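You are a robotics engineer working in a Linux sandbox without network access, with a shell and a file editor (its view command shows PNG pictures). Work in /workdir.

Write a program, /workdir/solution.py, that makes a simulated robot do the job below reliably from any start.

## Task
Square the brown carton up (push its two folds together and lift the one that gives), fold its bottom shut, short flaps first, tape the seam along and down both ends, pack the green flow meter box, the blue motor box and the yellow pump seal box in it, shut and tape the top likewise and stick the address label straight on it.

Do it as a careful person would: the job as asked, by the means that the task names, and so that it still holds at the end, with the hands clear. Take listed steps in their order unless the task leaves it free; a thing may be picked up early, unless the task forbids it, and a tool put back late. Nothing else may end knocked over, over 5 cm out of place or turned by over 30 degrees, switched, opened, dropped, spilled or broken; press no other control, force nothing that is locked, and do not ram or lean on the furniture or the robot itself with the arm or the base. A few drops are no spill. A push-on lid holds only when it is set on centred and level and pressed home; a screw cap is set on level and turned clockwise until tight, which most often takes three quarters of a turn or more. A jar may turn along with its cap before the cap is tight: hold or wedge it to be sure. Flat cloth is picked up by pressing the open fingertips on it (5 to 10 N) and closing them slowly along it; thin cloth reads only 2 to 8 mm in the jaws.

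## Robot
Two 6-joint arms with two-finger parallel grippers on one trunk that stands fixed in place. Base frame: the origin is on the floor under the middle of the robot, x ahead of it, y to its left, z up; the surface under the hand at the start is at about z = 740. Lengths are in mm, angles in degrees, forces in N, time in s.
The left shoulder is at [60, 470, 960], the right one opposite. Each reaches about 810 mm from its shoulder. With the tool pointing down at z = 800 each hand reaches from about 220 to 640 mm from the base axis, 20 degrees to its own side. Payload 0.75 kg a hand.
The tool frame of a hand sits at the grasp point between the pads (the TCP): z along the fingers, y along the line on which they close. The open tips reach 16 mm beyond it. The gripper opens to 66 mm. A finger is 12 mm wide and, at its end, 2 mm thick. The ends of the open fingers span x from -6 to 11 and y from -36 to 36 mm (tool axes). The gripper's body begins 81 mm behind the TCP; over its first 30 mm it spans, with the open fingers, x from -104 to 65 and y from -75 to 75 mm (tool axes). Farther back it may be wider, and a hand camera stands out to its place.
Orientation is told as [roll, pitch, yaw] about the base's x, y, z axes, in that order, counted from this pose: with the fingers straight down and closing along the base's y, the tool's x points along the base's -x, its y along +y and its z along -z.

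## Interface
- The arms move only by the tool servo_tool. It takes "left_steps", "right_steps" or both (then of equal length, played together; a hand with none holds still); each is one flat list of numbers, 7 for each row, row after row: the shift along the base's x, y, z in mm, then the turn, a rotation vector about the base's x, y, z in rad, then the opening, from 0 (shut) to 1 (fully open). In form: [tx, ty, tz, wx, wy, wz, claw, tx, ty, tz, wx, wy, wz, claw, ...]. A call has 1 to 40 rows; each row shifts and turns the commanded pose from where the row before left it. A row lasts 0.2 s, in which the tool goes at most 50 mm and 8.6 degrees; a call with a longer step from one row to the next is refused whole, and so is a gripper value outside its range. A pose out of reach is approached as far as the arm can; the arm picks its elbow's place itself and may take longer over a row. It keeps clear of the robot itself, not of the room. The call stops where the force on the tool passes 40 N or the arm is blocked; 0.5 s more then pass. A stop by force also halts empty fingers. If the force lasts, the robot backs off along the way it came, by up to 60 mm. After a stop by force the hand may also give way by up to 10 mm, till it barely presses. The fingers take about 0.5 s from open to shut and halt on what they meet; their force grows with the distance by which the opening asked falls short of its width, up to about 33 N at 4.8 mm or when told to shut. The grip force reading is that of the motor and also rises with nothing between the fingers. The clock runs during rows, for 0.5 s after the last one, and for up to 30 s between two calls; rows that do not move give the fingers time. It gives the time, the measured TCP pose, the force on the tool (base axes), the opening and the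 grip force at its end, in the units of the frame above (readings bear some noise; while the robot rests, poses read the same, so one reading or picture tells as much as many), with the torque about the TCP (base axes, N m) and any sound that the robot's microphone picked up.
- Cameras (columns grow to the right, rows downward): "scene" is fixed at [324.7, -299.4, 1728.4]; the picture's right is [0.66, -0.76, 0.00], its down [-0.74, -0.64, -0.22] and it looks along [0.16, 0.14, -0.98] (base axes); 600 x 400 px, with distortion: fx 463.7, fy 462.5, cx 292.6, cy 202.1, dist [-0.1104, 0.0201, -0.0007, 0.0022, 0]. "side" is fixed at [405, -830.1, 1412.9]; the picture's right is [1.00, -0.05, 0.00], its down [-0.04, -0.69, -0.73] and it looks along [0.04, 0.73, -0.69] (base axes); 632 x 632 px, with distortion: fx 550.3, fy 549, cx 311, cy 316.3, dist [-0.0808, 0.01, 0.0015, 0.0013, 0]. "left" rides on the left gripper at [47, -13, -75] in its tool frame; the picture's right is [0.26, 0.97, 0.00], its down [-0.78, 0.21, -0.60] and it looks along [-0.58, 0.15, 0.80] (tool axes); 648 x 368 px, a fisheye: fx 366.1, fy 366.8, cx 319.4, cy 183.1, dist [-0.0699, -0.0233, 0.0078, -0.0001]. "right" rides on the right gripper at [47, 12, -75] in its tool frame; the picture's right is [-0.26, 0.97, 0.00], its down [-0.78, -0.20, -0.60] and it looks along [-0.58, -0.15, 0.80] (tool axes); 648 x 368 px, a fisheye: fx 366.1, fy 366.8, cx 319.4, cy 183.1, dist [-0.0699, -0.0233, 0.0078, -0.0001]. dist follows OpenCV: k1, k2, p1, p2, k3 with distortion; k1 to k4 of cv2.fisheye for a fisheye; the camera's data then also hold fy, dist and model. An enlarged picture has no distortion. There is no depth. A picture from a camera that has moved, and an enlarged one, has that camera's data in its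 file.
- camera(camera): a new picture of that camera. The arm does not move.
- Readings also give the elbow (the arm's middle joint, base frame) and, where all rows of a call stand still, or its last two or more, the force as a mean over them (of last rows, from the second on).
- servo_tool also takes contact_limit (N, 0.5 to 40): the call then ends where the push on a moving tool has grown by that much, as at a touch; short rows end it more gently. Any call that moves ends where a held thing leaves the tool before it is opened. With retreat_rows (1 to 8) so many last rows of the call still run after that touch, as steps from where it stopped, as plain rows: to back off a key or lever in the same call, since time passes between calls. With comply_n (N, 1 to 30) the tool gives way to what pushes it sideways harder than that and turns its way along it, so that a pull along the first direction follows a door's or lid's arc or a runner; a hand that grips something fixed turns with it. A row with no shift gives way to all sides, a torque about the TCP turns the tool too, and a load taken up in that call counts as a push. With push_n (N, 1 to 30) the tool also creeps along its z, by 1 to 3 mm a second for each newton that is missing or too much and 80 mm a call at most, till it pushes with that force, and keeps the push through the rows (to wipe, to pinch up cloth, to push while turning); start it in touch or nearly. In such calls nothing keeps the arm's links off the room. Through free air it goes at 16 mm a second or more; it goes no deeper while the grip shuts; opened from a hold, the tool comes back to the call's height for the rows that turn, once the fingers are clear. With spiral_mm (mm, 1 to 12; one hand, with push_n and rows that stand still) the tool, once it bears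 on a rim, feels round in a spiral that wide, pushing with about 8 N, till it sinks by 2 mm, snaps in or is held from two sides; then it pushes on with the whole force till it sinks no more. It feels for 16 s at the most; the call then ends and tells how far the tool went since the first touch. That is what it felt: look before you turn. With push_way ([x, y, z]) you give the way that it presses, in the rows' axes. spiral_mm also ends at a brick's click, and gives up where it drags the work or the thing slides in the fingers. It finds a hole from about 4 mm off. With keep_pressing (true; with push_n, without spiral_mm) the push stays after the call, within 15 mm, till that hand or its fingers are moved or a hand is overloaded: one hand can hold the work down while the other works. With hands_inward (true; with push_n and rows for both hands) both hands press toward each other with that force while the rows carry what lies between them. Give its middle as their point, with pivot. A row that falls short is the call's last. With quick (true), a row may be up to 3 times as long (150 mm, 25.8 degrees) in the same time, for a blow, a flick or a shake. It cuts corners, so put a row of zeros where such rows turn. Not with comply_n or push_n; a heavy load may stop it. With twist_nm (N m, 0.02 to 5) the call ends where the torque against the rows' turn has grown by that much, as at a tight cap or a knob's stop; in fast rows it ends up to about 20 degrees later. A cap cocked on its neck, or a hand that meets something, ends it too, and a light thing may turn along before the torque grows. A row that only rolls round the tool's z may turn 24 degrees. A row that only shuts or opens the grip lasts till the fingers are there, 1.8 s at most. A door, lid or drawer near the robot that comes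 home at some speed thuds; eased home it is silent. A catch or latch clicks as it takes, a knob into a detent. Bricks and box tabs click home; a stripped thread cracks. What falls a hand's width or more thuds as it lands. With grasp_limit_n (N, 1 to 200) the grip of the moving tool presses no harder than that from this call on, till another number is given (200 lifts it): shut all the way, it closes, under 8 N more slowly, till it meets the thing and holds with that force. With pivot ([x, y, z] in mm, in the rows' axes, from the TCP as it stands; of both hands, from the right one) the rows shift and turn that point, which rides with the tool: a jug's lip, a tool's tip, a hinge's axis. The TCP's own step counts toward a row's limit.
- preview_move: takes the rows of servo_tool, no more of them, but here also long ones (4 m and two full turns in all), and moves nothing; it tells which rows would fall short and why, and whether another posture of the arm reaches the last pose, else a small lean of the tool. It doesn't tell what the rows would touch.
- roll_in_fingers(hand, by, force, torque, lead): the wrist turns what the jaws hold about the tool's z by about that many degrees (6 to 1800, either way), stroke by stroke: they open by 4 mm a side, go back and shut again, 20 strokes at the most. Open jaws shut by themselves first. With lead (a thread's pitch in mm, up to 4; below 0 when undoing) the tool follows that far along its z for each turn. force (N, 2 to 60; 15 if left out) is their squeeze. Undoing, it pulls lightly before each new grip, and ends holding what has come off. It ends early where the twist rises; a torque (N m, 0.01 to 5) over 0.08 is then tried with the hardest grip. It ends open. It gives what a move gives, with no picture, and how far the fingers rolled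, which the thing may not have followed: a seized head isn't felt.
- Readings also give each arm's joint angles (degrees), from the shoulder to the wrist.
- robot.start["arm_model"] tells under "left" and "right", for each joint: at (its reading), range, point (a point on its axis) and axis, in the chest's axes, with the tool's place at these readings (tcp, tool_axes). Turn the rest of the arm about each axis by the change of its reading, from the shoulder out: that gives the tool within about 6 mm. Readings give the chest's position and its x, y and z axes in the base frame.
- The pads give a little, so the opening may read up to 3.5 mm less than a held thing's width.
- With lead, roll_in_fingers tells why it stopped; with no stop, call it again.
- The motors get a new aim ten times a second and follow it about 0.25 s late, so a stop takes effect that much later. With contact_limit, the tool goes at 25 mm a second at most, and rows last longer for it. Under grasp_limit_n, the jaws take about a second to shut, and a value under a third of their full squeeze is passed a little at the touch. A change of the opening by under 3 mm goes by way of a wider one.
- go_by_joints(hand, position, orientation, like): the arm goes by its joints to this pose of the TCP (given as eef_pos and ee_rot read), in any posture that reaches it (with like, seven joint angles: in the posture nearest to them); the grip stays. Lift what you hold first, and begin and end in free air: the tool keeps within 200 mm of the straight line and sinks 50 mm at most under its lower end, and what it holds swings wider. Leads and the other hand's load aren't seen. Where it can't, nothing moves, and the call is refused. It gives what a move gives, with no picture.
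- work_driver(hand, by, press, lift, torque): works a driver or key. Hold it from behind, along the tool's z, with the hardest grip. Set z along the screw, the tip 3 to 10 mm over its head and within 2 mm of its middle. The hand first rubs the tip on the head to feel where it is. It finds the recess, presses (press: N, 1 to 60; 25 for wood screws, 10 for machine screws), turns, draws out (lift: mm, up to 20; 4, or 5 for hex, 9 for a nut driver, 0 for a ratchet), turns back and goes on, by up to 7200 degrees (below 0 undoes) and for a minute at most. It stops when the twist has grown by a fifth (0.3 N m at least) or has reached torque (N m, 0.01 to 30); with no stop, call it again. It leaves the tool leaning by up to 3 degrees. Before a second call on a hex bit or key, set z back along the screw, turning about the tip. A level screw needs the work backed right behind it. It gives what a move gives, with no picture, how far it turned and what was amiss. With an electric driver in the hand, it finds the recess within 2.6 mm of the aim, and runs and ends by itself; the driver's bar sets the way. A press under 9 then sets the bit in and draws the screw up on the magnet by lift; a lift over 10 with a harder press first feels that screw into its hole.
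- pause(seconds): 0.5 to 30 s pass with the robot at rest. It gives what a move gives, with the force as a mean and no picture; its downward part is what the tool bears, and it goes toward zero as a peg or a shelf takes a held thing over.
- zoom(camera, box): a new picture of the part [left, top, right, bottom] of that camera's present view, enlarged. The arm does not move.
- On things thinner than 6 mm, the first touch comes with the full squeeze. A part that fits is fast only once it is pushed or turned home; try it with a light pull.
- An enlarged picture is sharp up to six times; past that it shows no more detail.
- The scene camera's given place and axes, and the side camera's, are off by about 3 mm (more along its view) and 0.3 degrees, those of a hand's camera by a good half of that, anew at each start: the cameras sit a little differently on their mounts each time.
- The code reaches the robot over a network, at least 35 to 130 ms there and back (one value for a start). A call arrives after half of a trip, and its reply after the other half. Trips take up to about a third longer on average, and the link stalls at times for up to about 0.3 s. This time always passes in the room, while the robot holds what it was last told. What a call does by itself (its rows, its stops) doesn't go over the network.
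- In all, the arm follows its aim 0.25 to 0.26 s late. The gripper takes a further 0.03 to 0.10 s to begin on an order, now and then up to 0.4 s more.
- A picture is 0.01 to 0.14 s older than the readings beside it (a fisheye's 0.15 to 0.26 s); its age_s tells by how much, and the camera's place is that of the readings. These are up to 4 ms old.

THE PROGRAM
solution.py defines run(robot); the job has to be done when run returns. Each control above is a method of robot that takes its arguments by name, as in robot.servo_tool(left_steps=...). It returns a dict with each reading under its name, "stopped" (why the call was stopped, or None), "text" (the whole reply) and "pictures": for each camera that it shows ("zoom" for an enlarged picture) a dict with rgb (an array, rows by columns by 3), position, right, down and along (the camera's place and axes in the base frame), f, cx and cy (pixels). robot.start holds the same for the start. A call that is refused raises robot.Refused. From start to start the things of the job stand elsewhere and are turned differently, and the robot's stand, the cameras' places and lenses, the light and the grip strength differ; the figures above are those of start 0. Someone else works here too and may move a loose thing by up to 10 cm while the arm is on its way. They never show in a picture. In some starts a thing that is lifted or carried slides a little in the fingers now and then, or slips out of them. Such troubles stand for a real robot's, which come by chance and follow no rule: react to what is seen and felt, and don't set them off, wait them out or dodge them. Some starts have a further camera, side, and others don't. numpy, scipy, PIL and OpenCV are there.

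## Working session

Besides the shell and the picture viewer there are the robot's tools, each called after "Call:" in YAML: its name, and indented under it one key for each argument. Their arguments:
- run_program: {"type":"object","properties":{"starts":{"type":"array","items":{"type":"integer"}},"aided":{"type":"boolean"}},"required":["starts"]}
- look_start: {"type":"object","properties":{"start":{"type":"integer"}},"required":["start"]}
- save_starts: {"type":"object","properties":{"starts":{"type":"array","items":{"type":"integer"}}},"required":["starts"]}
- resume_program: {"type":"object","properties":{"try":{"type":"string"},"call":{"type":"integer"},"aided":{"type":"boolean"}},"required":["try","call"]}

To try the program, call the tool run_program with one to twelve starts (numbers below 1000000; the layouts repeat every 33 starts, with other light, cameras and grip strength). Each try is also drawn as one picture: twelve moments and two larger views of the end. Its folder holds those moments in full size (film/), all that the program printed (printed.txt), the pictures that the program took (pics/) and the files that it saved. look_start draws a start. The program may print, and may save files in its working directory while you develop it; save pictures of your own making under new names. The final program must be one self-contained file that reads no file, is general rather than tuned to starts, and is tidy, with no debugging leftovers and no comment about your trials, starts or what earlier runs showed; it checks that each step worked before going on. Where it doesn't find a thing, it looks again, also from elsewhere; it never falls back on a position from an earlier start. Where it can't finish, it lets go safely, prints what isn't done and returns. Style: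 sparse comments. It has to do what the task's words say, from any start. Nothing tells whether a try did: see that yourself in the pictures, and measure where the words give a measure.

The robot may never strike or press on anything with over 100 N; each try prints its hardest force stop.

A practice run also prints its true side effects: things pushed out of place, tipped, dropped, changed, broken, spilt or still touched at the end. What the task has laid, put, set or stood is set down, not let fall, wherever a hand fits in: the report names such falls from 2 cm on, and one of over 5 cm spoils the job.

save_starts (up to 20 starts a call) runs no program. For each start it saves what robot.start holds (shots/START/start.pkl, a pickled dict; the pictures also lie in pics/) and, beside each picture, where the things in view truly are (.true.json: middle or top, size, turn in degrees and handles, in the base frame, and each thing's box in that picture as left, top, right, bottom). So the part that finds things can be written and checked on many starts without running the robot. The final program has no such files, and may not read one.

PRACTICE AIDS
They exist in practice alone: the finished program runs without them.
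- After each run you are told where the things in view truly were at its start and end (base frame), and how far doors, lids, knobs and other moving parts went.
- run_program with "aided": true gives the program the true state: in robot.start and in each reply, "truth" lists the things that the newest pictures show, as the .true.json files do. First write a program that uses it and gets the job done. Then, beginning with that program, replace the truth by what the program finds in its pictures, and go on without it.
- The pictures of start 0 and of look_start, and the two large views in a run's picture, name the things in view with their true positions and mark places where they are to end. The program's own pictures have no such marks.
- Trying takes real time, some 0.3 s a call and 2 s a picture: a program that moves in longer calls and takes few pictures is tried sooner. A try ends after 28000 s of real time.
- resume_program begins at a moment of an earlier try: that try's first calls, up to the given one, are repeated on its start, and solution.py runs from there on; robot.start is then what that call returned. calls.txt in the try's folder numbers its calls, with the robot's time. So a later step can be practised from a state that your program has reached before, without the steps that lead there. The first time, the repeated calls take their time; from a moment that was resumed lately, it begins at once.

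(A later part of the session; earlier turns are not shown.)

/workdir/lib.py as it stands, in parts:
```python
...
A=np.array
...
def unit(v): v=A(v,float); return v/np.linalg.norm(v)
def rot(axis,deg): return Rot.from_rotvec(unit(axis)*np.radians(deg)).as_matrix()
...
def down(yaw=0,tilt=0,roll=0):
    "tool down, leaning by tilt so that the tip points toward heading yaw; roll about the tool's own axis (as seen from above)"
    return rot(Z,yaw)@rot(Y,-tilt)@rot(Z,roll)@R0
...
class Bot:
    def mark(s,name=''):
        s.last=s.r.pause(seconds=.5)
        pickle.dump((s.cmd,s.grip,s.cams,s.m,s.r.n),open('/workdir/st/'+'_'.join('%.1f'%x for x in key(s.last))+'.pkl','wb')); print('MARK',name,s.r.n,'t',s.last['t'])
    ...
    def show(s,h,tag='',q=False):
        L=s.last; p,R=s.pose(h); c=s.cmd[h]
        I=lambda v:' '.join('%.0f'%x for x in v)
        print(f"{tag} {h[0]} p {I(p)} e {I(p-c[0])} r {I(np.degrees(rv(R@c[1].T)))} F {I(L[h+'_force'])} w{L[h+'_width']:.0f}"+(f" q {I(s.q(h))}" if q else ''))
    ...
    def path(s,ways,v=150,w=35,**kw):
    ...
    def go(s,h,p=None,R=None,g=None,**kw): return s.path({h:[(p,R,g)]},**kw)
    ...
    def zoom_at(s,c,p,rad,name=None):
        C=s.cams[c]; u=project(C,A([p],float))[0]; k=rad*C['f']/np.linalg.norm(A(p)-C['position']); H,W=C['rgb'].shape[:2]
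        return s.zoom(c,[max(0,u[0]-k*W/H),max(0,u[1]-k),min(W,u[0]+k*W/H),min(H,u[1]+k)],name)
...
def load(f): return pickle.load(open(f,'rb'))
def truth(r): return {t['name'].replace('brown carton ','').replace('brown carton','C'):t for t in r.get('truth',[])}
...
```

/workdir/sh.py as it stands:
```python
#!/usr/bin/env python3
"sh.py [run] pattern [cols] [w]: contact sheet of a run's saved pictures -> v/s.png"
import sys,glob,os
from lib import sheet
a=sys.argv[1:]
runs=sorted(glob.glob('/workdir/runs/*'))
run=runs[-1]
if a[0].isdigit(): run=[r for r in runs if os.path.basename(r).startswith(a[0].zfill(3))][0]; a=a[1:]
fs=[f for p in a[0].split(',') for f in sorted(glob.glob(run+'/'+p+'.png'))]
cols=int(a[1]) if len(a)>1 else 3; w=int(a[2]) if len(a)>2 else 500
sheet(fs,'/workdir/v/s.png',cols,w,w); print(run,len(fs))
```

View /workdir/start0/pics/000_side.png

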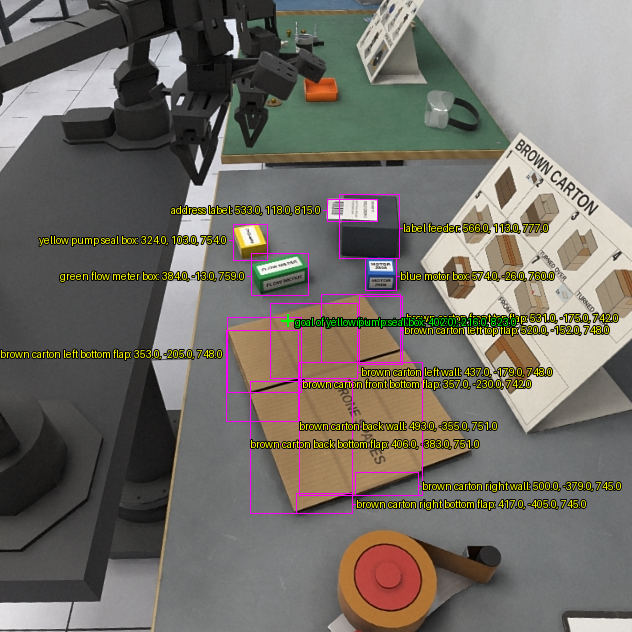

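```bash
cd /workdir && python3 -c "
import json
for t in json.load(open('shots/5/pics/000_scene.true.json'))['things']: print({k:v for k,v in t.items() if k!='box'})" | cut -c1-330; cat runs/024_start5/solution.py; tail -30 runs/024_start5/printed.txt; ls runs/027_start5 runs/027_start5/film; cat tab.py
```

```text
{'name': 'brown carton', 'centre': [380.0, -180.0, 742.0], 'size': [210.0, 101.0, 4.0], 'yaw': -90.0, 'tilt': 0, 'foot_top_z': [740.0, 743.0]}
{'name': 'green flow meter box', 'centre': [337.0, 102.0, 759.0], 'size': [95.0, 48.0, 38.0], 'yaw': -162.0, 'tilt': 0, 'foot_top_z': [740.0, 778.0]}
{'name': 'brown carton inside', 'top': [335.0, -180.0, 823.0], 'size': [198.0, 148.0], 'yaw': -90.0}
{'name': 'blue motor box', 'centre': [365.0, 189.0, 760.0], 'size': [50.0, 50.0, 40.0], 'yaw': -115.0, 'tilt': 0, 'foot_top_z': [740.0, 780.0]}
{'name': 'yellow pump seal box', 'centre': [535.0, -29.0, 754.0], 'size': [75.0, 52.0, 28.0], 'yaw': -147.0, 'tilt': 0, 'foot_top_z': [740.0, 768.0]}
{'name': 'address label', 'centre': [468.0, 110.0, 815.0], 'size': [76.0, 100.0, 0.0], 'yaw': -90.0, 'tilt': 0, 'foot_top_z': [814.0, 816.0]}
{'name': 'brown carton back wall', 'centre': [380.0, -340.0, 751.0], 'moves': 'turns', 'axis': [-1.0, 0.0, 0.0], 'pivot': [380.0, -445.0, 749.0], 'now': 178.0, 'shut_open': [90.0, 0.0]}
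{'name': 'brown carton back top flap', 'centre': [471.0, -340.0, 751.0], 'handles': [[504.0, -340.0, 751.0]], 'moves': 'turns', 'axis': [0.0, 1.0, 0.0], 'pivot': [431.0, -340.0, 751.0], 'now': 0.0, 'shut_open': [90.0, 0.0]}
{'name': 'brown carton back bottom flap', 'centre': [289.0, -340.0, 751.0], 'handles': [[256.0, -374.0, 751.0]], 'moves': 'turns', 'axis': [0.0, -1.0, 0.0], 'pivot': [329.0, -340.0, 751.0], 'now': 0.0, 'shut_open': [90.0, 0.0]}
{'name': 'label feeder', 'centre': [501.0, 110.0, 777.0], 'size': [120.0, 118.0, 75.0], 'yaw': -90.0, 'tilt': 0, 'foot_top_z': [740.0, 815.0]}
{'name': 'brown carton left wall', 'centre': [380.0, -155.0, 748.0], 'moves': 'turns', 'axis': [-1.0, 0.0, 0.0], 'pivot': [380.0, -235.0, 749.0], 'now': 2.0, 'shut_open': [90.0, 0.0]}
{'name': 'brown carton front top flap', 'centre': [471.0, -180.0, 742.0], 'handles': [[504.0, -180.0, 742.0]], 'moves': 'turns', 'axis': [0.0, -1.0, 0.0], 'pivot': [431.0, -180.0, 742.0], 'now': 0.0, 'shut_open': [90.0, 0.0]}
{'name': 'brown carton left top flap', 'centre': [467.0, -155.0, 748.0], 'handles': [[500.0, -155.0, 748.0]], 'moves': 'turns', 'axis': [0.0, 1.0, -0.03], 'pivot': [427.0, -155.0, 748.0], 'now': 0.0, 'shut_open': [90.0, 0.0]}
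{'name': 'brown carton front bottom flap', 'centre': [289.0, -180.0, 742.0], 'handles': [[256.0, -146.0, 742.0]], 'moves': 'turns', 'axis': [0.0, 1.0, 0.0], 'pivot': [329.0, -180.0, 742.0], 'now': 0.0, 'shut_open': [90.0, 0.0]}
{'name': 'brown carton left bottom flap', 'centre': [293.0, -155.0, 748.0], 'handles': [[260.0, -181.0, 749.0]], 'moves': 'turns', 'axis': [0.0, -1.0, 0.03], 'pivot': [333.0, -155.0, 748.0], 'now': 0.0, 'shut_open': [90.0, 0.0]}
{'name': 'red tape gun', 'centre': [399.0, -616.0, 769.0], 'size': [307.0, 125.0, 58.0], 'yaw': 10.0, 'tilt': 0, 'foot_top_z': [740.0, 798.0], 'handles': [[310.0, -649.0, 769.0]]}
import sys; sys.path.insert(0,'/workdir')
from lib import *
def box(T):
    a,c=A(T['C']['centre']),A(T['back wall']['centre']); l,r=A(T['left wall']['centre']),A(T['right wall']['centre'])
    return (a+c)/2,unit(l-r)
def run(robot):
    b=Bot(robot); h='right'; b.cam('scene')
    c,u=box(truth(b.pic_reply)); print(c,u); u[2]=0; u=unit(u*np.sign(u[0])); W=c
    hz=c[2]+47.2
    def pt(th,r=68): a=np.radians(th); return c*[1,1,0]+Z*hz+u*105+r*(-u*np.sin(a)+Z*np.cos(a))+5*(u*np.cos(a)+Z*np.sin(a))
    def tip(p,t): R=rot(Z,-30)@down(30,t)@rot(Z,0); R=frame(down(30,t)[:,2],Y); return p-R[:,2]*16,R
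    b.go(h,*tip(pt(0)+u*30+Z*50,42),0.); b.go(h,*tip(pt(0)+u*30,32)); b.show(h,'',True)
    for th in (0,15,30,45,60,75,90):
        b.go(h,*tip(pt(th)+u*8*(1-th/90),30-th/6),v=50); b.zoom_at('side',W+Z*20,200,'b%03d'%th); tshow(b.pic_reply,th); b.show(h)
    b.by(h,[-20,0,60],v=60); b.cam('scene'); tshow(b.pic_reply,'free')
    b.mark('f90')
    for th in (90,110,130,150):
        b.go(h,*tip(pt(th,55),10),v=50); b.cam('scene'); tshow(b.pic_reply,th); b.show(h)
    b.by(h,[-50,0,130],v=60); b.zoom_at('side',W+Z*20,200,'c0'); tshow(b.pic_reply,'free')
    b.mark('f150')
state mismatch 0.5000000000000284
[ 491.  -152.5  871. ] [1.   0.01 0.  ]
 r p 620 -153 997 e -4 2 -3 r -0 0 1 F -17 -10 -5 w0 q 29 40 47 1 61 25
   T 0 C[493, -72, 871] y-179 t90 bbf=-1 ftf=1 lbf=3 ltf=1 lw=79 rw=79
 r p 604 -156 988 e 2 -1 -12 r -0 1 -0 F 18 8 2 w0
   T 15 C[473, -72, 871] y-179 t90 bbf=-1 ftf=1 lbf=2 ltf=1 lw=79 rw=79
 r p 584 -156 987 e 1 -1 -12 r -0 1 0 F 17 9 2 w0
   T 30 C[458, -72, 871] y-179 t90 bbf=-1 ftf=1 lbf=3 ltf=1 lw=79 rw=79
 r p 568 -157 986 e 2 -2 -8 r -0 0 0 F 17 9 3 w0
   T 45 C[435, -70, 871] y-178 t90 bbf=-1 ftf=1 lbf=3 ltf=1 lw=79 rw=79
 r p 552 -157 976 e 2 -2 -9 r -0 0 -0 F 16 9 3 w0
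   T 60 C[425, -70, 871] y-178 t90 bbf=-1 ftf=1 lbf=6 ltf=1 lw=79 rw=79
 r p 540 -157 969 e 3 -3 -3 r 0 -0 -0 F 14 7 4 w0
   T 75 C[425, -70, 871] y-178 t90 bbf=-1 ftf=1 lbf=12 ltf=1 lw=79 rw=79
 r p 533 -157 967 e 4 -3 11 r 1 -1 -0 F 11 5 10 w0
   T 90 C[425, -70, 871] y-178 t90 bbf=-1 ftf=1 lbf=17 ltf=1 lw=79 rw=79
 r p 529 -156 959 e 4 -2 21 r 2 -2 -0 F 2 -1 13 w0
   T free C[395, -67, 871] y-178 t90 bbf=-1 fbf=-1 ftf=1 lbf=6 ltf=1 lw=79 rw=79
MARK f90 77 t 100.6
   T 90 C[395, -67, 871] y-178 t90 bbf=-1 fbf=-1 ftf=1 lbf=6 ltf=1 lw=79 rw=79
 r p 533 -153 940 e -6 0 1 r -0 -0 -0 F -15 -10 -3 w0
   T 110 C[395, -67, 872] y-178 t90 bbf=-1 fbf=-1 ftf=1 lbf=5 ltf=1 lw=79 rw=79
 r p 537 -150 927 e -4 3 7 r 1 -1 0 F 2 1 6 w0
   T 130 C[404, -69, 877] y-178 t91 bbf=-1 fbf=-1 ftf=1 lbf=8 ltf=1 lw=79 rw=79
 r p 544 -150 919 e -4 3 17 r 1 -1 -0 F -10 -5 10 w0
   T 150 C[426, -72, 890] y-178 t92 bbf=-1 fbf=-2 ftf=1 lbf=24 ltf=1 lw=79
 r p 562 -152 914 e 1 1 25 r 2 -2 -0 F -7 -6 14 w0
   T free C[412, -66, 871] y179 t90 bbf=-1 btf=1 fbf=-1 lbf=6 ltf=1 lw=79 rw=79
MARK f150 88 t 110.5
runs/027_start5:
a1.pkl
a1.png
a2.pkl
a2.png
a3.pkl
a3.png
a4.pkl
a4.png
a5.pkl
a5.png
b1.pkl
b1.png
b2.pkl
b2.png
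b3.pkl
b3.png
b4.pkl
b4.png
b5.pkl
b5.png
calls.txt
film
film.png
pics
printed.txt
solution.py

runs/027_start5/film:
00_109s.png
01_111s.png
02_111s.png
03_117s.png
04_126s.png
05_133s.png
06_133s.png
07_134s.png
08_142s.png
09_150s.png
10_150s.png
11_154s.png
import json,glob,pickle,numpy as np
names={}
for s in range(33):
    T={}
    for f in glob.glob(f'shots/{s}/pics/*.true.json'):
        for t in json.load(open(f))['things']:
            T[t['name']]=t; names[t['name']]=t
    d=pickle.load(open(f'shots/{s}/start.pkl','rb'))
    def g(n):
        t=T.get(n)
        if not t: return '-'
        return '%d %d y%d'%(*t['centre'][:2],t['yaw'])
    print(s,'|C',g('brown carton'),'|G',g('green flow meter box'),'|B',g('blue motor box'),'|Y',g('yellow pump seal box'),'|F',g('label feeder'),'|T',g('red tape gun'),T['blue motor box']['foot_top_z'][0] if 'blue motor box' in T else '', list(d['pictures']).count('side'))
for n in names:
    if 'flap' not in n and 'wall' not in n: print(names[n])
print(list(names))
```

```bash
cd /workdir && ./py tab.py | head -33; python3 sh.py 027 'a*,b*' 5 380
```

```text
0 |C 444 -203 y-72 |G 384 -13 y19 |B 574 -26 y-4 |Y 324 103 y104 |F 566 113 y-97 |T - 740.0 1
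1 |C 402 -171 y-79 |G 396 104 y21 |B 530 -28 y134 |Y 386 12 y-7 |F 585 96 y-104 |T 415 -589 y13 740.0 1
2 |C 437 -243 y-11 |G 439 201 y-140 |B 463 -39 y143 |Y 316 -53 y-109 |F 599 123 y-72 |T - 740.0 1
3 |C 455 -151 y-90 |G 321 191 y165 |B 414 177 y81 |Y 555 5 y-178 |F 551 160 y-90 |T - 740.0 1
4 |C 456 -287 y-15 |G 508 71 y48 |B 325 -64 y-100 |Y 478 -76 y104 |F - |T - 740.0 1
5 |C 380 -180 y-90 |G 337 102 y-162 |B 365 189 y-115 |Y 535 -29 y-147 |F 501 110 y-90 |T 399 -616 y10 740.0 1
6 |C 480 -130 y-90 |G 340 173 y74 |B 580 19 y104 |Y 415 55 y104 |F 601 160 y-90 |T - 740.0 1
7 |C 436 -91 y-94 |G 415 381 y-19 |B 327 108 y116 |Y 454 123 y158 |F 591 279 y-70 |T - 740.0 1
8 |C - |G 316 23 y63 |B 381 128 y26 |Y 478 30 y-9 |F 529 159 y-105 |T - 740.0 1
9 |C 480 -195 y-57 |G 349 56 y-45 |B 308 -64 y152 |Y 331 191 y12 |F 567 113 y-66 |T - 740.0 1
10 |C 490 -147 y-118 |G 374 102 y-159 |B 404 195 y21 |Y 513 39 y66 |F 576 174 y-105 |T - 740.0 1
11 |C 390 -139 y-92 |G 351 129 y-3 |B 428 18 y27 |Y 437 229 y64 |F 591 165 y-115 |T - 740.0 1
12 |C 420 -49 y-69 |G 399 323 y-173 |B 318 185 y26 |Y 613 98 y-163 |F 625 235 y-73 |T - 740.0 1
13 |C 440 -105 y-63 |G 478 271 y38 |B 335 105 y118 |Y 474 127 y-67 |F - |T - 740.0 1
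14 |C 412 -243 y-103 |G 513 12 y-108 |B 300 191 y94 |Y 389 -31 y-178 |F 636 -32 y-94 |T - 740.0 1
15 |C 363 -131 y-57 |G 354 85 y124 |B 422 251 y169 |Y 480 46 y-27 |F - |T - 740.0 1
16 |C 501 -217 y-101 |G 382 229 y31 |B 415 3 y-127 |Y 579 0 y169 |F - |T 464 -561 y12 740.0 1
17 |C - |G 545 35 y-25 |B 398 41 y-32 |Y 352 162 y123 |F 521 188 y-124 |T - 740.0 1
18 |C 415 -244 y-11 |G 300 142 y100 |B 345 -1 y77 |Y 574 -47 y-103 |F 506 143 y-112 |T - 740.0 1
19 |C 383 -273 y-79 |G 441 19 y75 |B 298 -30 y-116 |Y 539 -86 y55 |F 571 48 y-88 |T 464 -634 y4 740.0 1
20 |C 442 -60 y-100 |G 382 138 y157 |B 358 354 y-173 |Y 541 172 y107 |F - |T - 740.0 1
21 |C 430 -253 y-91 |G 434 37 y101 |B 407 -85 y-107 |Y 347 156 y25 |F 551 60 y-90 |T 449 -666 y10 740.0 1
22 |C 418 -206 y-100 |G 411 22 y73 |B 305 -1 y-160 |Y 542 -51 y175 |F 575 97 y-76 |T - 740.0 1
23 |C 393 -111 y-83 |G 318 151 y-5 |B 423 85 y-162 |Y 320 236 y99 |F 556 123 y-110 |T - 740.0 1
24 |C 380 -180 y-90 |G 257 166 y-153 |B 294 71 y-159 |Y 395 -20 y-178 |F 501 110 y-90 |T - 740.0 1
25 |C 376 -157 y-77 |G 379 141 y-65 |B 563 34 y-119 |Y 354 21 y100 |F 565 180 y-74 |T - 740.0 1
26 |C 430 -230 y-90 |G 353 140 y-15 |B 436 23 y88 |Y 551 -66 y142 |F 551 60 y-90 |T - 740.0 1
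27 |C 480 -80 y-90 |G 431 215 y76 |B 554 81 y123 |Y 335 253 y-42 |F 601 210 y-90 |T - 740.0 1
28 |C 424 -253 y-86 |G 329 229 y-111 |B 482 251 y46 |Y 381 -27 y68 |F 621 82 y-70 |T - 740.0 1
29 |C - |G 426 156 y1 |B 285 38 y-84 |Y 425 -5 y64 |F 551 110 y-90 |T 449 -616 y10 740.0 1
30 |C 355 -148 y-71 |G 335 170 y-22 |B 521 -41 y164 |Y 401 66 y147 |F 607 128 y-50 |T - 740.0 1
31 |C 445 -141 y-84 |G 311 266 y-154 |B 448 182 y10 |Y 467 49 y-78 |F - |T - 740.0 1
32 |C 493 -133 y-94 |G 468 182 y-173 |B 317 164 y177 |Y 475 89 y172 |F 601 160 y-90 |T - 740.0 1
/workdir/runs/027_start5 10
```

View /workdir/v/s.png

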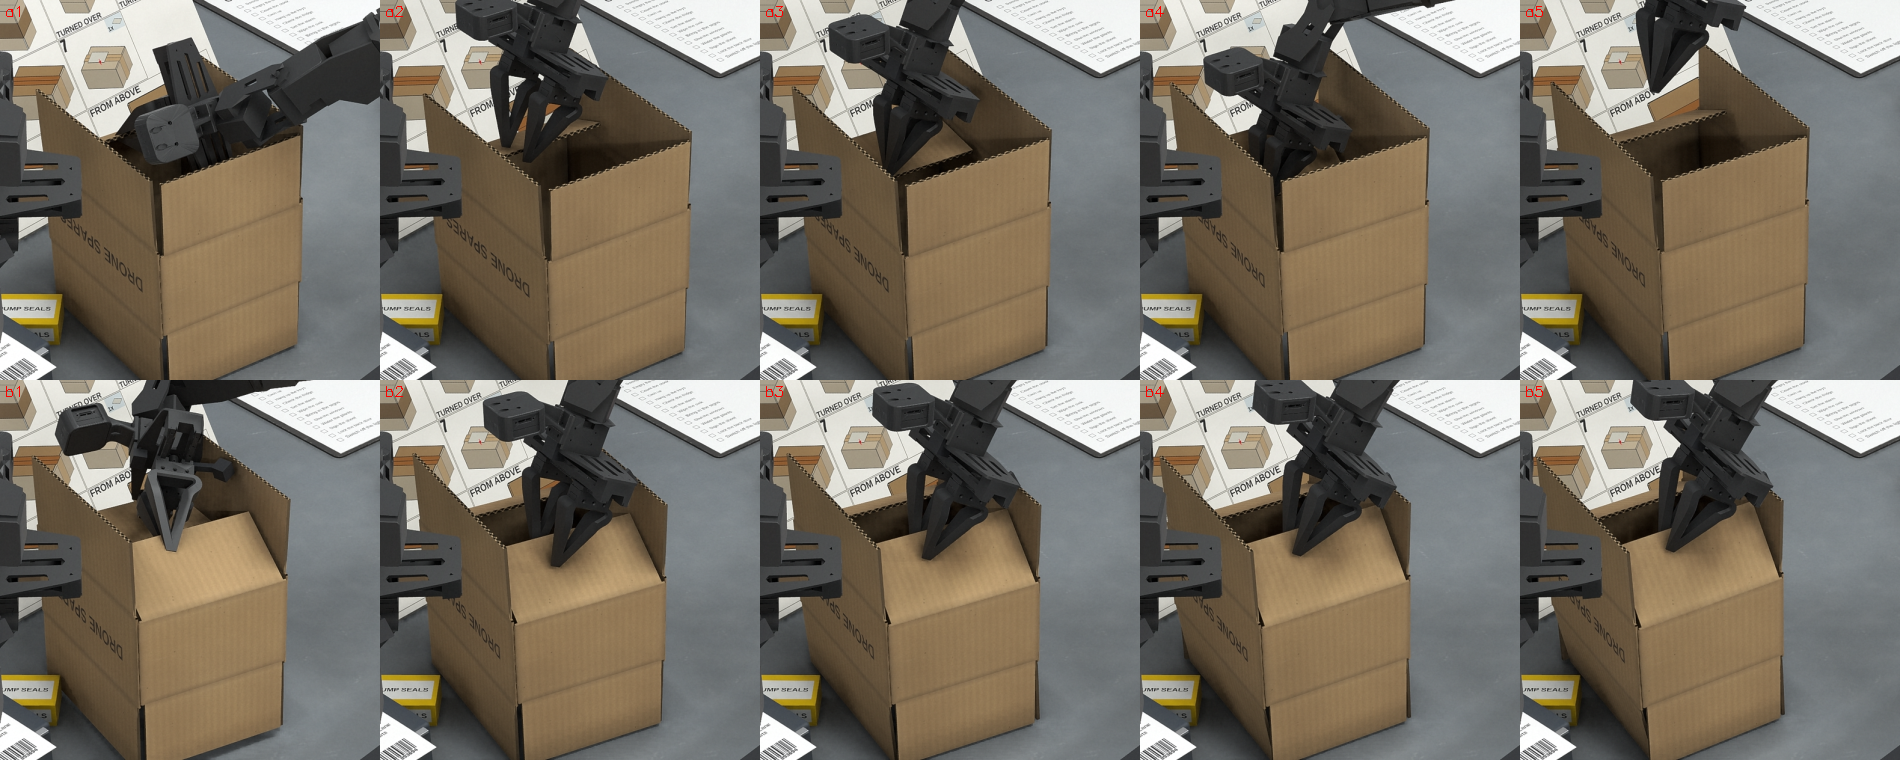

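```bash
cd /workdir
cat > ex.py <<'E'
import sys; sys.path.insert(0,'/workdir')
from lib import *
def tr(b): return truth(b.last)
def box(b):
    T=tr(b)
    a,c=A(T['C']['centre']),A(T['back wall']['centre']); l,r=A(T['left wall']['centre']),A(T['right wall']['centre'])
    u=unit((l-r)*[1,1,0]); v=unit((a-c)*[1,1,0]); return (a+c)/2,u*np.sign(u[0]),v*np.sign(v[1])
def bshow(b,tag):
    c,u,v=box(b); T=tr(b)
    o=' '.join(''.join(w[0] for w in k.split())+'=%.0f'%T[k]['now'] for k in sorted(T) if 'flap' in k and abs(T[k]['now'])>1.5)
    print(f"  [{tag}] c {c.round()} u {np.degrees(np.arctan2(u[1],u[0])):.0f} v {np.degrees(np.arctan2(v[1],v[0]))-90:.0f} {o}")
def head(v): return np.degrees(np.arctan2(v[1],v[0]))
def crease(b,h,hinge,e,move=np.zeros(3),side=25,top=62):
    k=np.cross(Z,e); t=k*np.sign(k[1]); Rb=down(head(t),side)
    def at(th,r=70): Q=rot(k,th); return hinge+Q@Z*r,Q@Rb
    p,R=at(0)
    b.path({h:[(p-R[:,2]*50,R,.8),(p,)]},v=150); b.go(h,g=0.); bshow(b,'pinched')
    hinge=hinge+Z*3+move
    b.path({h:[at(0),at(20),at(40),at(top)]},v=80,w=40); bshow(b,'bent'); b.show(h)
    b.path({h:[at(45),at(30)]},v=80,w=40); bshow(b,'back')
    p,R=at(30)
    b.path({h:[(p,R,.4),(p,R,.4),(p-R[:,2]*45,R,.6)]},v=100); bshow(b,'free')
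def tuck(b,h,hinge,e,squeeze,depth=25):
    k=np.cross(Z,e); t=k*np.sign(k[1]); R=down(head(t),12); o=hinge+t*10-R[:,2]*16
    b.path({h:[(o+e*8+Z*90,R,.6),(o+e*8+Z*60,)]},v=150)
    b.go(h,o+e*8+Z*20,v=60); bshow(b,'half'); b.show(h)
    b.go(h,o+e*8-Z*depth,v=60); bshow(b,'down'); b.show(h)
    if squeeze:
        b.path({h:[(o+e*4-Z*depth,R,.4),(o-Z*depth,R,.2),(None,None,0.)]},v=30); bshow(b,'squeezed'); b.show(h)
        b.path({h:[(o+e*4-Z*depth,R,.3),(o+e*8-Z*depth,R,.6)]},v=30)
    b.go(h,o+e*8+Z*110,v=120); bshow(b,'rest')
E
cat > solution.py <<'E'
import sys; sys.path.insert(0,'/workdir')
from ex import *
def run(robot):
    b=Bot(robot); h='right'
    b.last=b.r.camera(camera='scene') | {k:v for k,v in b.last.items() if k!='truth'}
    def pic(n): b.zoom_at('side',[450,-140,900],190,n)
    c,u,v=box(b); n=np.cross(v,Z); bshow(b,'start')
    crease(b,h,c+u*106.7+Z*47.2,-n,move=A([-30,0,0.]))
    c,u,v=box(b); n=np.cross(v,Z)
    tuck(b,h,c+u*105+Z*47.2,-n,True); pic('a1')
    b.mark('far')
    c,u,v=box(b); n=np.cross(v,Z)
    crease(b,h,c-u*106.7+Z*47.2,n)
    c,u,v=box(b); n=np.cross(v,Z)
    tuck(b,h,c-u*105+Z*47.2,n,False,20); pic('a2')
    b.mark('near')
E
```

```text
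(no output)
```

Call:
resume_program:
  try: "023_start5"
  call: 57
  aided: true

```text
start 5: the program crashed; ended at 86 s after 1 calls; force stops 0; side effects: none; picture: runs/028_start5/film.png
truly, at the start (base frame, mm): brown carton middle [380.0, -180.0, 742.0], turned -90.0 degrees; green flow meter box middle [337.0, 102.0, 759.0], turned -162.0 degrees; brown carton inside top [335.0, -180.0, 823.0], turned -90.0 degrees; blue motor box middle [365.0, 189.0, 760.0], turned -115.0 degrees; yellow pump seal box middle [535.0, -29.0, 754.0], turned -147.0 degrees; address label middle [468.0, 110.0, 815.0], turned -90.0 degrees; brown carton back wall middle [380.0, -340.0, 751.0], turned to 178.0 degrees (shut 90.0, open 0.0); brown carton back top flap middle [471.0, -340.0, 751.0], turned to 0.0 degrees (shut 90.0, open 0.0); brown carton back bottom flap middle [289.0, -340.0, 751.0], turned to 0.0 degrees (shut 90.0, open 0.0); label feeder middle [501.0, 110.0, 777.0], turned -90.0 degrees; brown carton left wall middle [380.0, -155.0, 748.0], turned to 2.0 degrees (shut 90.0, open 0.0); brown carton front top flap middle [471.0, -180.0, 742.0], turned to 0.0 degrees (shut 90.0, open 0.0); brown carton left top flap middle [467.0, -155.0, 748.0], turned to 0.0 degrees (shut 90.0, open 0.0); brown carton front bottom flap middle [289.0, -180.0, 742.0], turned to 0.0 degrees (shut 90.0, open 0.0); brown carton left bottom flap middle [293.0, -155.0, 748.0], turned to 0.0 degrees (shut 90.0, open 0.0); red tape gun middle [399.0, -616.0, 769.0], turned 10.0 degrees
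truly, at the end (base frame, mm): brown carton middle [504.0, -72.0, 871.0], turned -179.0 degrees; green flow meter box middle [337.0, 102.0, 759.0], turned -162.0 degrees; brown carton inside top [506.0, -153.0, 916.0], turned -179.0 degrees; blue motor box middle [365.0, 189.0, 760.0], turned -115.0 degrees; yellow pump seal box middle [539.0, -25.0, 754.0], turned -147.0 degrees; address label middle [468.0, 110.0, 815.0], turned -90.0 degrees; brown carton back bottom flap middle [478.0, -234.0, 963.0], turned to -1.2 degrees (shut 90.0, open 0.0); brown carton right bottom flap middle [384.0, -154.0, 959.0], turned to 0.0 degrees (shut 90.0, open 0.0); brown carton left bottom flap middle [598.0, -151.0, 959.0], turned to -0.0 degrees (shut 90.0, open 0.0); brown carton front bottom flap middle [504.0, -72.0, 963.0], turned to 0.4 degrees (shut 90.0, open 0.0); brown carton back wall middle [478.0, -233.0, 871.0], turned to 100.7 degrees (shut 90.0, open 0.0); brown carton right wall middle [384.0, -154.0, 871.0], turned to 79.3 degrees (shut 90.0, open 0.0); brown carton left wall middle [598.0, -151.0, 871.0], turned to 79.3 degrees (shut 90.0, open 0.0); brown carton back top flap middle [478.0, -233.0, 780.0], turned to 0.0 degrees (shut 90.0, open 0.0); brown carton right top flap middle [384.0, -154.0, 784.0], turned to -0.0 degrees (shut 90.0, open 0.0); brown carton left top flap middle [597.0, -151.0, 784.0], turned to 1.2 degrees (shut 90.0, open 0.0)
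truly, parts that move: brown carton back wall turns from 90 (shut) to 0 (open) degrees: 178 at the start, 100.7 to 178 on the way, 100.7 at the end; brown carton back top flap turns from 90 (shut) to 0 (open) degrees: 0 at the start, 0 to 0 on the way, 0 at the end; brown carton back bottom flap turns from 90 (shut) to 0 (open) degrees: 0 at the start, -1.2 to 0 on the way, -1.2 at the end; brown carton left wall turns from 90 (shut) to 0 (open) degrees: 2 at the start, 2 to 79.3 on the way, 79.3 at the end; brown carton front top flap turns from 90 (shut) to 0 (open) degrees: 0 at the start, 0 to 0 on the way, 0 at the end; brown carton left top flap turns from 90 (shut) to 0 (open) degrees: 0 at the start, 0 to 1.2 on the way, 1.2 at the end; brown carton front bottom flap turns from 90 (shut) to 0 (open) degrees: 0 at the start, 0 to 0.4 on the way, 0.4 at the end; brown carton left bottom flap turns from 90 (shut) to 0 (open) degrees: 0 at the start, 0 to 0 on the way, -0 at the end
state mismatch 0.5000000000000284
  [start] c [ 491. -152.  871.] u 1 v -9 
Traceback (most recent call last):
  File "solution.py", line 8, in run
    crease(b,h,c+u*106.7+Z*47.2,-n,move=A([-30,0,0.]))
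    ~~~~~~^^^^^^^^^^^^^^^^^^^^^^^^^^^^^^^^^^^^^^^^^^^^
  File "/workdir/ex.py", line 17, in crease
    b.path({h:[(p-R[:,2]*50,R,.8),(p,)]},v=150); b.go(h,g=0.); bshow(b,'pinched')
    ~~~~~~^^^^^^^^^^^^^^^^^^^^^^^^^^^^^^^^^^^^^
  File "/workdir/lib.py", line 85, in path
    raise RuntimeError(f'unreachable {h} {[w[0].round() for w in W[h]]} {None if t is None else (t.min(0).round(),t.max(0).round())}')
RuntimeError: unreachable right [array([ 594., -172., 1034.]), array([ 598., -151.,  988.])] None
```

```bash
cd /workdir && cat > solution.py <<'E'
import sys; sys.path.insert(0,'/workdir')
from ex import *
def run(robot):
    b=Bot(robot); h='right'
    b.cam('scene'); b.last=b.r.pause(seconds=.5)
    def pic(n): b.zoom_at('side',[450,-140,900],190,n)
    c,u,v=box(b); n=np.cross(v,Z); bshow(b,'start')
    crease(b,h,c-u*106.7+Z*47.2,n,move=A([-55,15,0.]))
    c,u,v=box(b); n=np.cross(v,Z)
    tuck(b,h,c-u*105+Z*47.2,n,False,20); pic('a1')
    b.mark('near')
    c,u,v=box(b); n=np.cross(v,Z)
    crease(b,h,c+u*106.7+Z*47.2,-n)
    c,u,v=box(b); n=np.cross(v,Z)
    tuck(b,h,c+u*105+Z*47.2,-n,False,20); pic('a2')
    b.mark('far')
    c,u,v=box(b); n=np.cross(v,Z)
    tuck(b,h,c+u*105+Z*47.2,-n,True); pic('a3')
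    b.mark('far2')
    c,u,v=box(b); n=np.cross(v,Z)
    tuck(b,h,c-u*105+Z*47.2,n,True); pic('a4')
    b.mark('near2')
E
```

```text
(no output)
```

Call:
resume_program:
  try: "023_start5"
  call: 57
  aided: true

```text
start 5: the program ran to its end; ended at 144 s after 40 calls; force stops 0; side effects: none; picture: runs/029_start5/film.png
truly, at the start (base frame, mm): brown carton middle [380.0, -180.0, 742.0], turned -90.0 degrees; green flow meter box middle [337.0, 102.0, 759.0], turned -162.0 degrees; brown carton inside top [335.0, -180.0, 823.0], turned -90.0 degrees; blue motor box middle [365.0, 189.0, 760.0], turned -115.0 degrees; yellow pump seal box middle [535.0, -29.0, 754.0], turned -147.0 degrees; address label middle [468.0, 110.0, 815.0], turned -90.0 degrees; brown carton back wall middle [380.0, -340.0, 751.0], turned to 178.0 degrees (shut 90.0, open 0.0); brown carton back top flap middle [471.0, -340.0, 751.0], turned to 0.0 degrees (shut 90.0, open 0.0); brown carton back bottom flap middle [289.0, -340.0, 751.0], turned to 0.0 degrees (shut 90.0, open 0.0); label feeder middle [501.0, 110.0, 777.0], turned -90.0 degrees; brown carton left wall middle [380.0, -155.0, 748.0], turned to 2.0 degrees (shut 90.0, open 0.0); brown carton front top flap middle [471.0, -180.0, 742.0], turned to 0.0 degrees (shut 90.0, open 0.0); brown carton left top flap middle [467.0, -155.0, 748.0], turned to 0.0 degrees (shut 90.0, open 0.0); brown carton front bottom flap middle [289.0, -180.0, 742.0], turned to 0.0 degrees (shut 90.0, open 0.0); brown carton left bottom flap middle [293.0, -155.0, 748.0], turned to 0.0 degrees (shut 90.0, open 0.0); red tape gun middle [399.0, -616.0, 769.0], turned 10.0 degrees
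truly, at the end (base frame, mm): brown carton middle [371.0, -74.0, 871.0], turned 148.0 degrees; green flow meter box middle [337.0, 102.0, 759.0], turned -162.0 degrees; brown carton inside top [328.0, -144.0, 916.0], turned 148.0 degrees; blue motor box middle [365.0, 189.0, 760.0], turned -115.0 degrees; yellow pump seal box middle [535.0, -13.0, 754.0], turned -160.0 degrees; address label middle [468.0, 110.0, 815.0], turned -90.0 degrees; brown carton right bottom flap middle [264.0, -106.0, 936.0], turned to 64.0 degrees (shut 90.0, open 0.0); brown carton front bottom flap middle [372.0, -74.0, 963.0], turned to -1.4 degrees (shut 90.0, open 0.0); brown carton back bottom flap middle [278.0, -210.0, 963.0], turned to -1.5 degrees (shut 90.0, open 0.0); brown carton left bottom flap middle [400.0, -188.0, 955.0], turned to 26.4 degrees (shut 90.0, open 0.0); brown carton right wall middle [234.0, -85.0, 871.0], turned to 87.4 degrees (shut 90.0, open 0.0); brown carton back wall middle [278.0, -209.0, 871.0], turned to 92.6 degrees (shut 90.0, open 0.0); brown carton left wall middle [415.0, -199.0, 871.0], turned to 87.4 degrees (shut 90.0, open 0.0); brown carton right top flap middle [234.0, -85.0, 784.0], turned to -0.1 degrees (shut 90.0, open 0.0); brown carton front top flap middle [371.0, -74.0, 780.0], turned to -0.2 degrees (shut 90.0, open 0.0); brown carton back top flap middle [279.0, -208.0, 780.0], turned to 1.4 degrees (shut 90.0, open 0.0)
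truly, parts that move: brown carton back wall turns from 90 (shut) to 0 (open) degrees: 178 at the start, 88.7 to 178 on the way, 92.6 at the end; brown carton back top flap turns from 90 (shut) to 0 (open) degrees: 0 at the start, -0.6 to 5.5 on the way, 1.4 at the end; brown carton back bottom flap turns from 90 (shut) to 0 (open) degrees: 0 at the start, -3.9 to 5.2 on the way, -1.5 at the end; brown carton left wall turns from 90 (shut) to 0 (open) degrees: 2 at the start, 2 to 91.3 on the way, 87.4 at the end; brown carton front top flap turns from 90 (shut) to 0 (open) degrees: 0 at the start, -0.2 to 1.8 on the way, -0.2 at the end; brown carton left top flap turns from 90 (shut) to 0 (open) degrees: 0 at the start, 0 to 1.2 on the way, 1.1 at the end; brown carton front bottom flap turns from 90 (shut) to 0 (open) degrees: 0 at the start, -6 to 0.4 on the way, -1.4 at the end; brown carton left bottom flap turns from 90 (shut) to 0 (open) degrees: 0 at the start, -1.2 to 56.6 on the way, 26.4 at the end
state mismatch 0.5000000000000284
  [start] c [ 491. -152.  871.] u 1 v -9 
  [pinched] c [ 490. -152.  871.] u 1 v -9 
  [bent] c [ 430. -143.  885.] u -7 v -6 bbf=5 btf=6 rbf=54
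 r p 388 -148 971 e -2 1 17 r 2 -1 -0 F -7 -4 10 w3
  [back] c [ 439. -152.  913.] u -8 v -9 bbf=2 rbf=53
  [free] c [ 430. -184.  871.] u -31 v -35 rbf=20
  [half] c [ 430. -184.  871.] u -31 v -35 rbf=23
 r p 351 -131 962 e -0 -1 8 r 1 0 0 F 2 0 4 w40
  [down] c [ 428. -184.  872.] u -31 v -35 rbf=25
 r p 350 -131 923 e -0 -1 9 r 1 0 -0 F 2 1 6 w40
  [rest] c [ 427. -182.  871.] u -30 v -34 rbf=22
MARK near 70 t 106.4
  [pinched] c [ 426. -182.  871.] u -30 v -34 rbf=22
  [bent] c [ 432. -195.  871.] u -30 v -36 bbf=-4 fbf=-6 lbf=57 rbf=22
 r p 468 -199 965 e -1 2 11 r 2 1 1 F 2 2 6 w3
  [back] c [ 434. -196.  871.] u -29 v -34 lbf=32 rbf=22
  [free] c [ 434. -196.  871.] u -29 v -34 lbf=26 rbf=22
  [half] c [ 421. -187.  871.] u -28 v -34 lbf=34 rbf=22
 r p 521 -237 962 e -2 1 8 r 1 0 -0 F 3 1 6 w40
  [down] c [ 407. -176.  871.] u -28 v -34 ftf=2 lbf=27 rbf=22
 r p 523 -239 926 e 1 -1 13 r 1 -0 -0 F 4 1 8 w40
  [rest] c [ 404. -177.  871.] u -28 v -35 lbf=27 rbf=22
MARK far 81 t 123.9
  [half] c [ 392. -168.  871.] u -27 v -33 fbf=-2 lbf=34 rbf=22
 r p 494 -217 960 e 0 -1 6 r 1 1 -0 F 5 3 4 w40
  [down] c [ 380. -159.  871.] u -26 v -34 lbf=27 rbf=22
 r p 498 -219 925 e 4 -2 16 r 2 -1 -1 F 4 0 10 w39
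  [squeezed] c [ 382. -160.  873.] u -26 v -34 fbf=-2 lbf=32 rbf=22
 r p 493 -218 915 e -7 3 7 r 1 1 0 F -9 -3 5 w0
  [rest] c [ 370. -155.  871.] u -26 v -34 lbf=27 rbf=22
MARK far2 89 t 133.3
  [half] c [ 338. -144.  891.] u -31 v -34 lbf=27 rbf=78
 r p 287 -107 966 e 1 1 12 r 1 0 0 F 2 1 7 w40
  [down] c [ 331. -140.  895.] u -31 v -33 lbf=27 rbf=114
 r p 286 -106 922 e 0 1 13 r 2 0 0 F 1 1 8 w40
  [squeezed] c [ 342. -148.  889.] u -31 v -34 lbf=26 rbf=118
 r p 281 -103 920 e 2 -0 12 r 2 0 0 F 2 -3 6 w0
  [rest] c [ 324. -142.  871.] u -32 v -35 lbf=26 rbf=64
MARK near2 97 t 144.1
```

```bash
cd /workdir && python3 sh.py 029 'a*' 4 420
```

```text
/workdir/runs/029_start5 4
```

View /workdir/runs/029_start5/film.png

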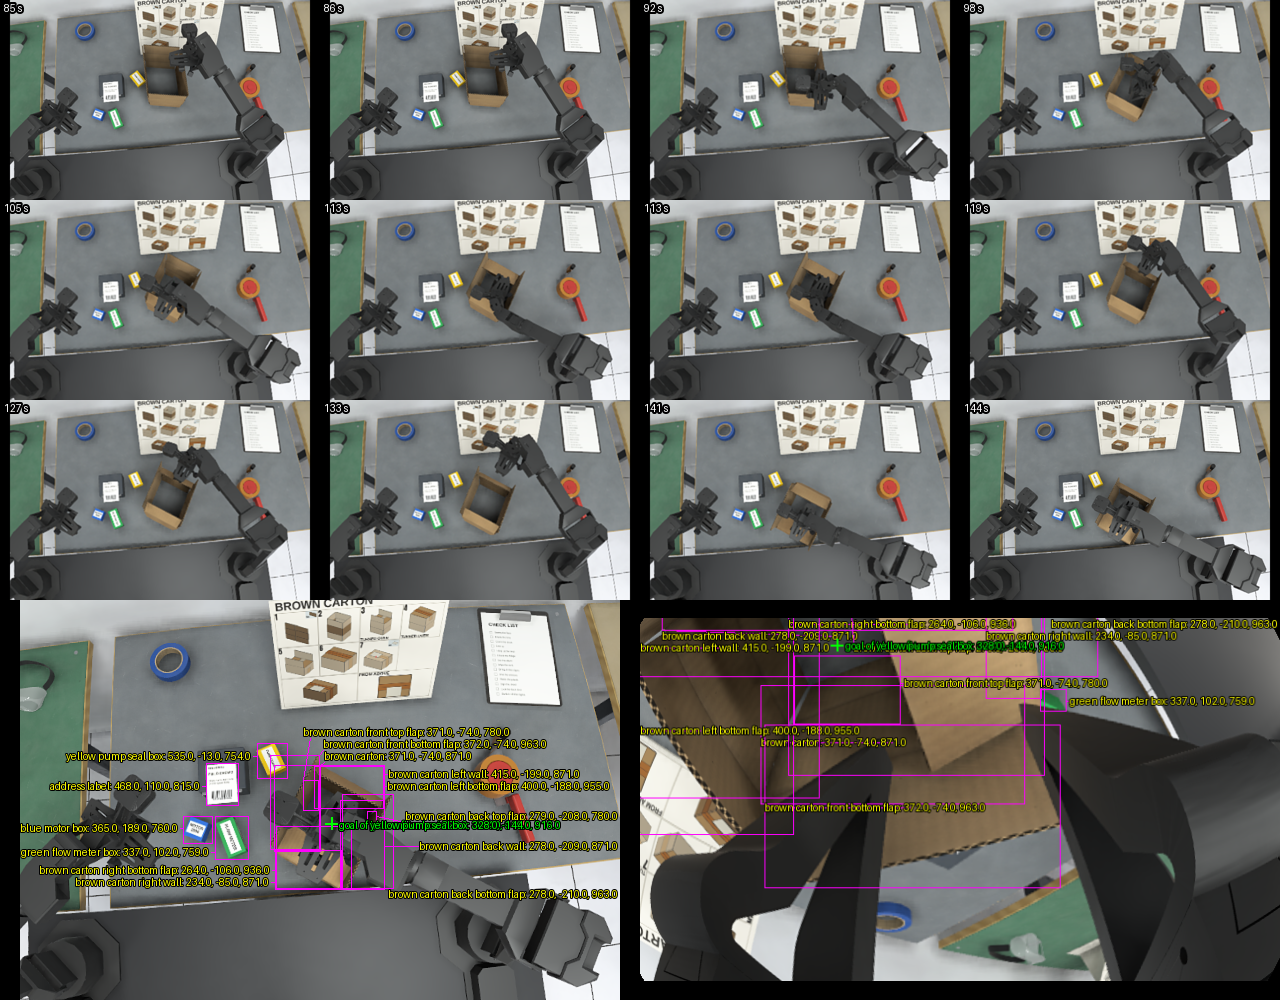

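```bash
cd /workdir
cat >> ex.py <<'E'
def ramp(b,h,hinge,e,t0=28,depth=22,log=True):
    k=np.cross(Z,e); t=k*np.sign(k[1]); R=down(head(t),12); o=hinge+t*10
    def at(x,z,tl): Q=rot(k,tl)@R; return o+e*x+Z*z-Q[:,2]*16,Q
    b.path({h:[(*at(-20,115,t0),0.),at(-20,78,t0)]},v=150)
    for x,z,tl in ((-12,64,t0),(5,48,t0),(28,26,t0),(40,5,15),(40,-depth,0)):
        b.go(h,*at(x,z,tl),v=50); bshow(b,f'{x},{z}'); b.show(h)
    b.go(h,*at(35,110,0),v=120); bshow(b,'rest')
E
cat > solution.py <<'E'
import sys; sys.path.insert(0,'/workdir')
from ex import *
def run(robot):
    b=Bot(robot); h='right'
    b.cam('scene'); b.last=b.r.pause(seconds=.5)
    def pic(n): b.zoom_at('side',[450,-140,900],190,n)
    c,u,v=box(b); n=np.cross(v,Z); bshow(b,'start')
    ramp(b,h,c-u*106.7+Z*47.2,n); pic('a1')
    b.mark('near')
    c,u,v=box(b); n=np.cross(v,Z)
    ramp(b,h,c+u*106.7+Z*47.2,-n); pic('a2')
    b.mark('far')
E
```

```text
(no output)
```

Call:
resume_program:
  try: "024_start5"
  call: 88
  aided: true

```text
start 5: the program ran to its end; ended at 136 s after 20 calls; force stops 0; side effects: none; picture: runs/030_start5/film.png
truly, at the start (base frame, mm): brown carton middle [380.0, -180.0, 742.0], turned -90.0 degrees; green flow meter box middle [337.0, 102.0, 759.0], turned -162.0 degrees; brown carton inside top [335.0, -180.0, 823.0], turned -90.0 degrees; blue motor box middle [365.0, 189.0, 760.0], turned -115.0 degrees; yellow pump seal box middle [535.0, -29.0, 754.0], turned -147.0 degrees; address label middle [468.0, 110.0, 815.0], turned -90.0 degrees; brown carton back wall middle [380.0, -340.0, 751.0], turned to 178.0 degrees (shut 90.0, open 0.0); brown carton back top flap middle [471.0, -340.0, 751.0], turned to 0.0 degrees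 (shut 90.0, open 0.0); brown carton back bottom flap middle [289.0, -340.0, 751.0], turned to 0.0 degrees (shut 90.0, open 0.0); label feeder middle [501.0, 110.0, 777.0], turned -90.0 degrees; brown carton left wall middle [380.0, -155.0, 748.0], turned to 2.0 degrees (shut 90.0, open 0.0); brown carton front top flap middle [471.0, -180.0, 742.0], turned to 0.0 degrees (shut 90.0, open 0.0); brown carton left top flap middle [467.0, -155.0, 748.0], turned to 0.0 degrees (shut 90.0, open 0.0); brown carton front bottom flap middle [289.0, -180.0, 742.0], turned to 0.0 degrees (shut 90.0, open 0.0); brown carton left bottom flap middle [293.0, -155.0, 748.0], turned to 0.0 degrees (shut 90.0, open 0.0); red tape gun middle [399.0, -616.0, 769.0], turned 10.0 degrees
truly, at the end (base frame, mm): brown carton middle [408.0, -74.0, 871.0], turned 174.0 degrees; green flow meter box middle [337.0, 102.0, 759.0], turned -162.0 degrees; brown carton inside top [399.0, -155.0, 916.0], turned 174.0 degrees; blue motor box middle [365.0, 189.0, 760.0], turned -115.0 degrees; yellow pump seal box middle [539.0, -24.0, 754.0], turned -148.0 degrees; address label middle [468.0, 110.0, 815.0], turned -90.0 degrees; brown carton left bottom flap middle [481.0, -163.0, 956.0], turned to 22.2 degrees (shut 90.0, open 0.0); brown carton front bottom flap middle [408.0, -73.0, 963.0], turned to -1.4 degrees (shut 90.0, open 0.0); brown carton left wall middle [496.0, -166.0, 871.0], turned to 83.4 degrees (shut 90.0, open 0.0); brown carton back bottom flap middle [372.0, -235.0, 963.0], turned to -1.4 degrees (shut 90.0, open 0.0); brown carton right bottom flap middle [303.0, -146.0, 954.0], turned to 29.5 degrees (shut 90.0, open 0.0); brown carton back wall middle [372.0, -234.0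, 871.0], turned to 96.6 degrees (shut 90.0, open 0.0); brown carton left top flap middle [496.0, -166.0, 784.0], turned to 1.0 degrees (shut 90.0, open 0.0); brown carton right wall middle [284.0, -142.0, 871.0], turned to 83.4 degrees (shut 90.0, open 0.0); brown carton front top flap middle [408.0, -75.0, 780.0], turned to 1.3 degrees (shut 90.0, open 0.0); brown carton back top flap middle [372.0, -234.0, 780.0], turned to -0.5 degrees (shut 90.0, open 0.0)
truly, parts that move: brown carton back wall turns from 90 (shut) to 0 (open) degrees: 178 at the start, 94.1 to 178 on the way, 96.6 at the end; brown carton back top flap turns from 90 (shut) to 0 (open) degrees: 0 at the start, -1.4 to 1.1 on the way, -0.5 at the end; brown carton back bottom flap turns from 90 (shut) to 0 (open) degrees: 0 at the start, -1.8 to 0 on the way, -1.4 at the end; brown carton left wall turns from 90 (shut) to 0 (open) degrees: 2 at the start, 2 to 85.9 on the way, 83.4 at the end; brown carton front top flap turns from 90 (shut) to 0 (open) degrees: 0 at the start, 0 to 2.2 on the way, 1.3 at the end; brown carton left top flap turns from 90 (shut) to 0 (open) degrees: 0 at the start, 0 to 1.2 on the way, 1 at the end; brown carton front bottom flap turns from 90 (shut) to 0 (open) degrees: 0 at the start, -1.9 to 0 on the way, -1.4 at the end; brown carton left bottom flap turns from 90 (shut) to 0 (open) degrees: 0 at the start, 0 to 49 on the way, 22.2 at the end
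state mismatch 0.10000000000002274
  [start] c [ 396. -146.  871.] u -1 v -12 lbf=6
  [-12,64] c [ 382. -145.  871.] u -2 v -12 lbf=8
 r p 282 -134 1007 e -4 3 11 r 1 1 -0 F 0 0 8 w0
  [5,48] c [ 382. -143.  871.] u -2 v -12 ftf=2 lbf=8 rbf=13
 r p 299 -136 1005 e -3 4 25 r 3 1 -1 F -4 -5 19 w0
  [28,26] c [ 384. -156.  871.] u -8 v -12 bbf=-2 lbf=8 rbf=49
 r p 319 -143 966 e -6 1 8 r 1 2 -0 F -6 -3 4 w0
  [40,5] c [ 419. -162.  871.] u -8 v -12 lbf=8 rbf=46
 r p 329 -144 944 e -4 3 6 r 1 2 0 F 6 5 5 w0
  [40,-22] c [ 442. -165.  871.] u -8 v -12 ftf=2 lbf=8 rbf=30
 r p 328 -144 922 e -1 2 10 r 1 1 1 F 3 3 9 w0
  [rest] c [ 440. -167.  871.] u -7 v -12 lbf=8 rbf=30
MARK near 99 t 124.4
  [-12,64] c [ 440. -167.  871.] u -7 v -12 lbf=10 rbf=30
 r p 554 -176 992 e 2 -2 -4 r 0 2 1 F 13 8 4 w0
  [5,48] c [ 440. -167.  871.] u -7 v -12 lbf=24 rbf=30
 r p 538 -173 985 e 3 -2 5 r 1 1 1 F 10 6 8 w0
  [28,26] c [ 440. -167.  871.] u -7 v -12 fbf=-2 lbf=49 rbf=30
 r p 516 -169 959 e 3 -2 1 r 0 1 1 F 11 7 4 w0
  [40,5] c [ 426. -163.  871.] u -7 v -12 lbf=44 rbf=30
 r p 511 -169 955 e 7 -4 17 r 2 -1 -0 F -4 -5 7 w0
  [40,-22] c [ 392. -154.  873.] u -6 v -13 lbf=24 rbf=30
 r p 506 -165 922 e -2 0 10 r 1 1 -0 F -10 -6 7 w0
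  [rest] c [ 390. -154.  871.] u -6 v -13 lbf=22 rbf=30
MARK far 108 t 136.4
```

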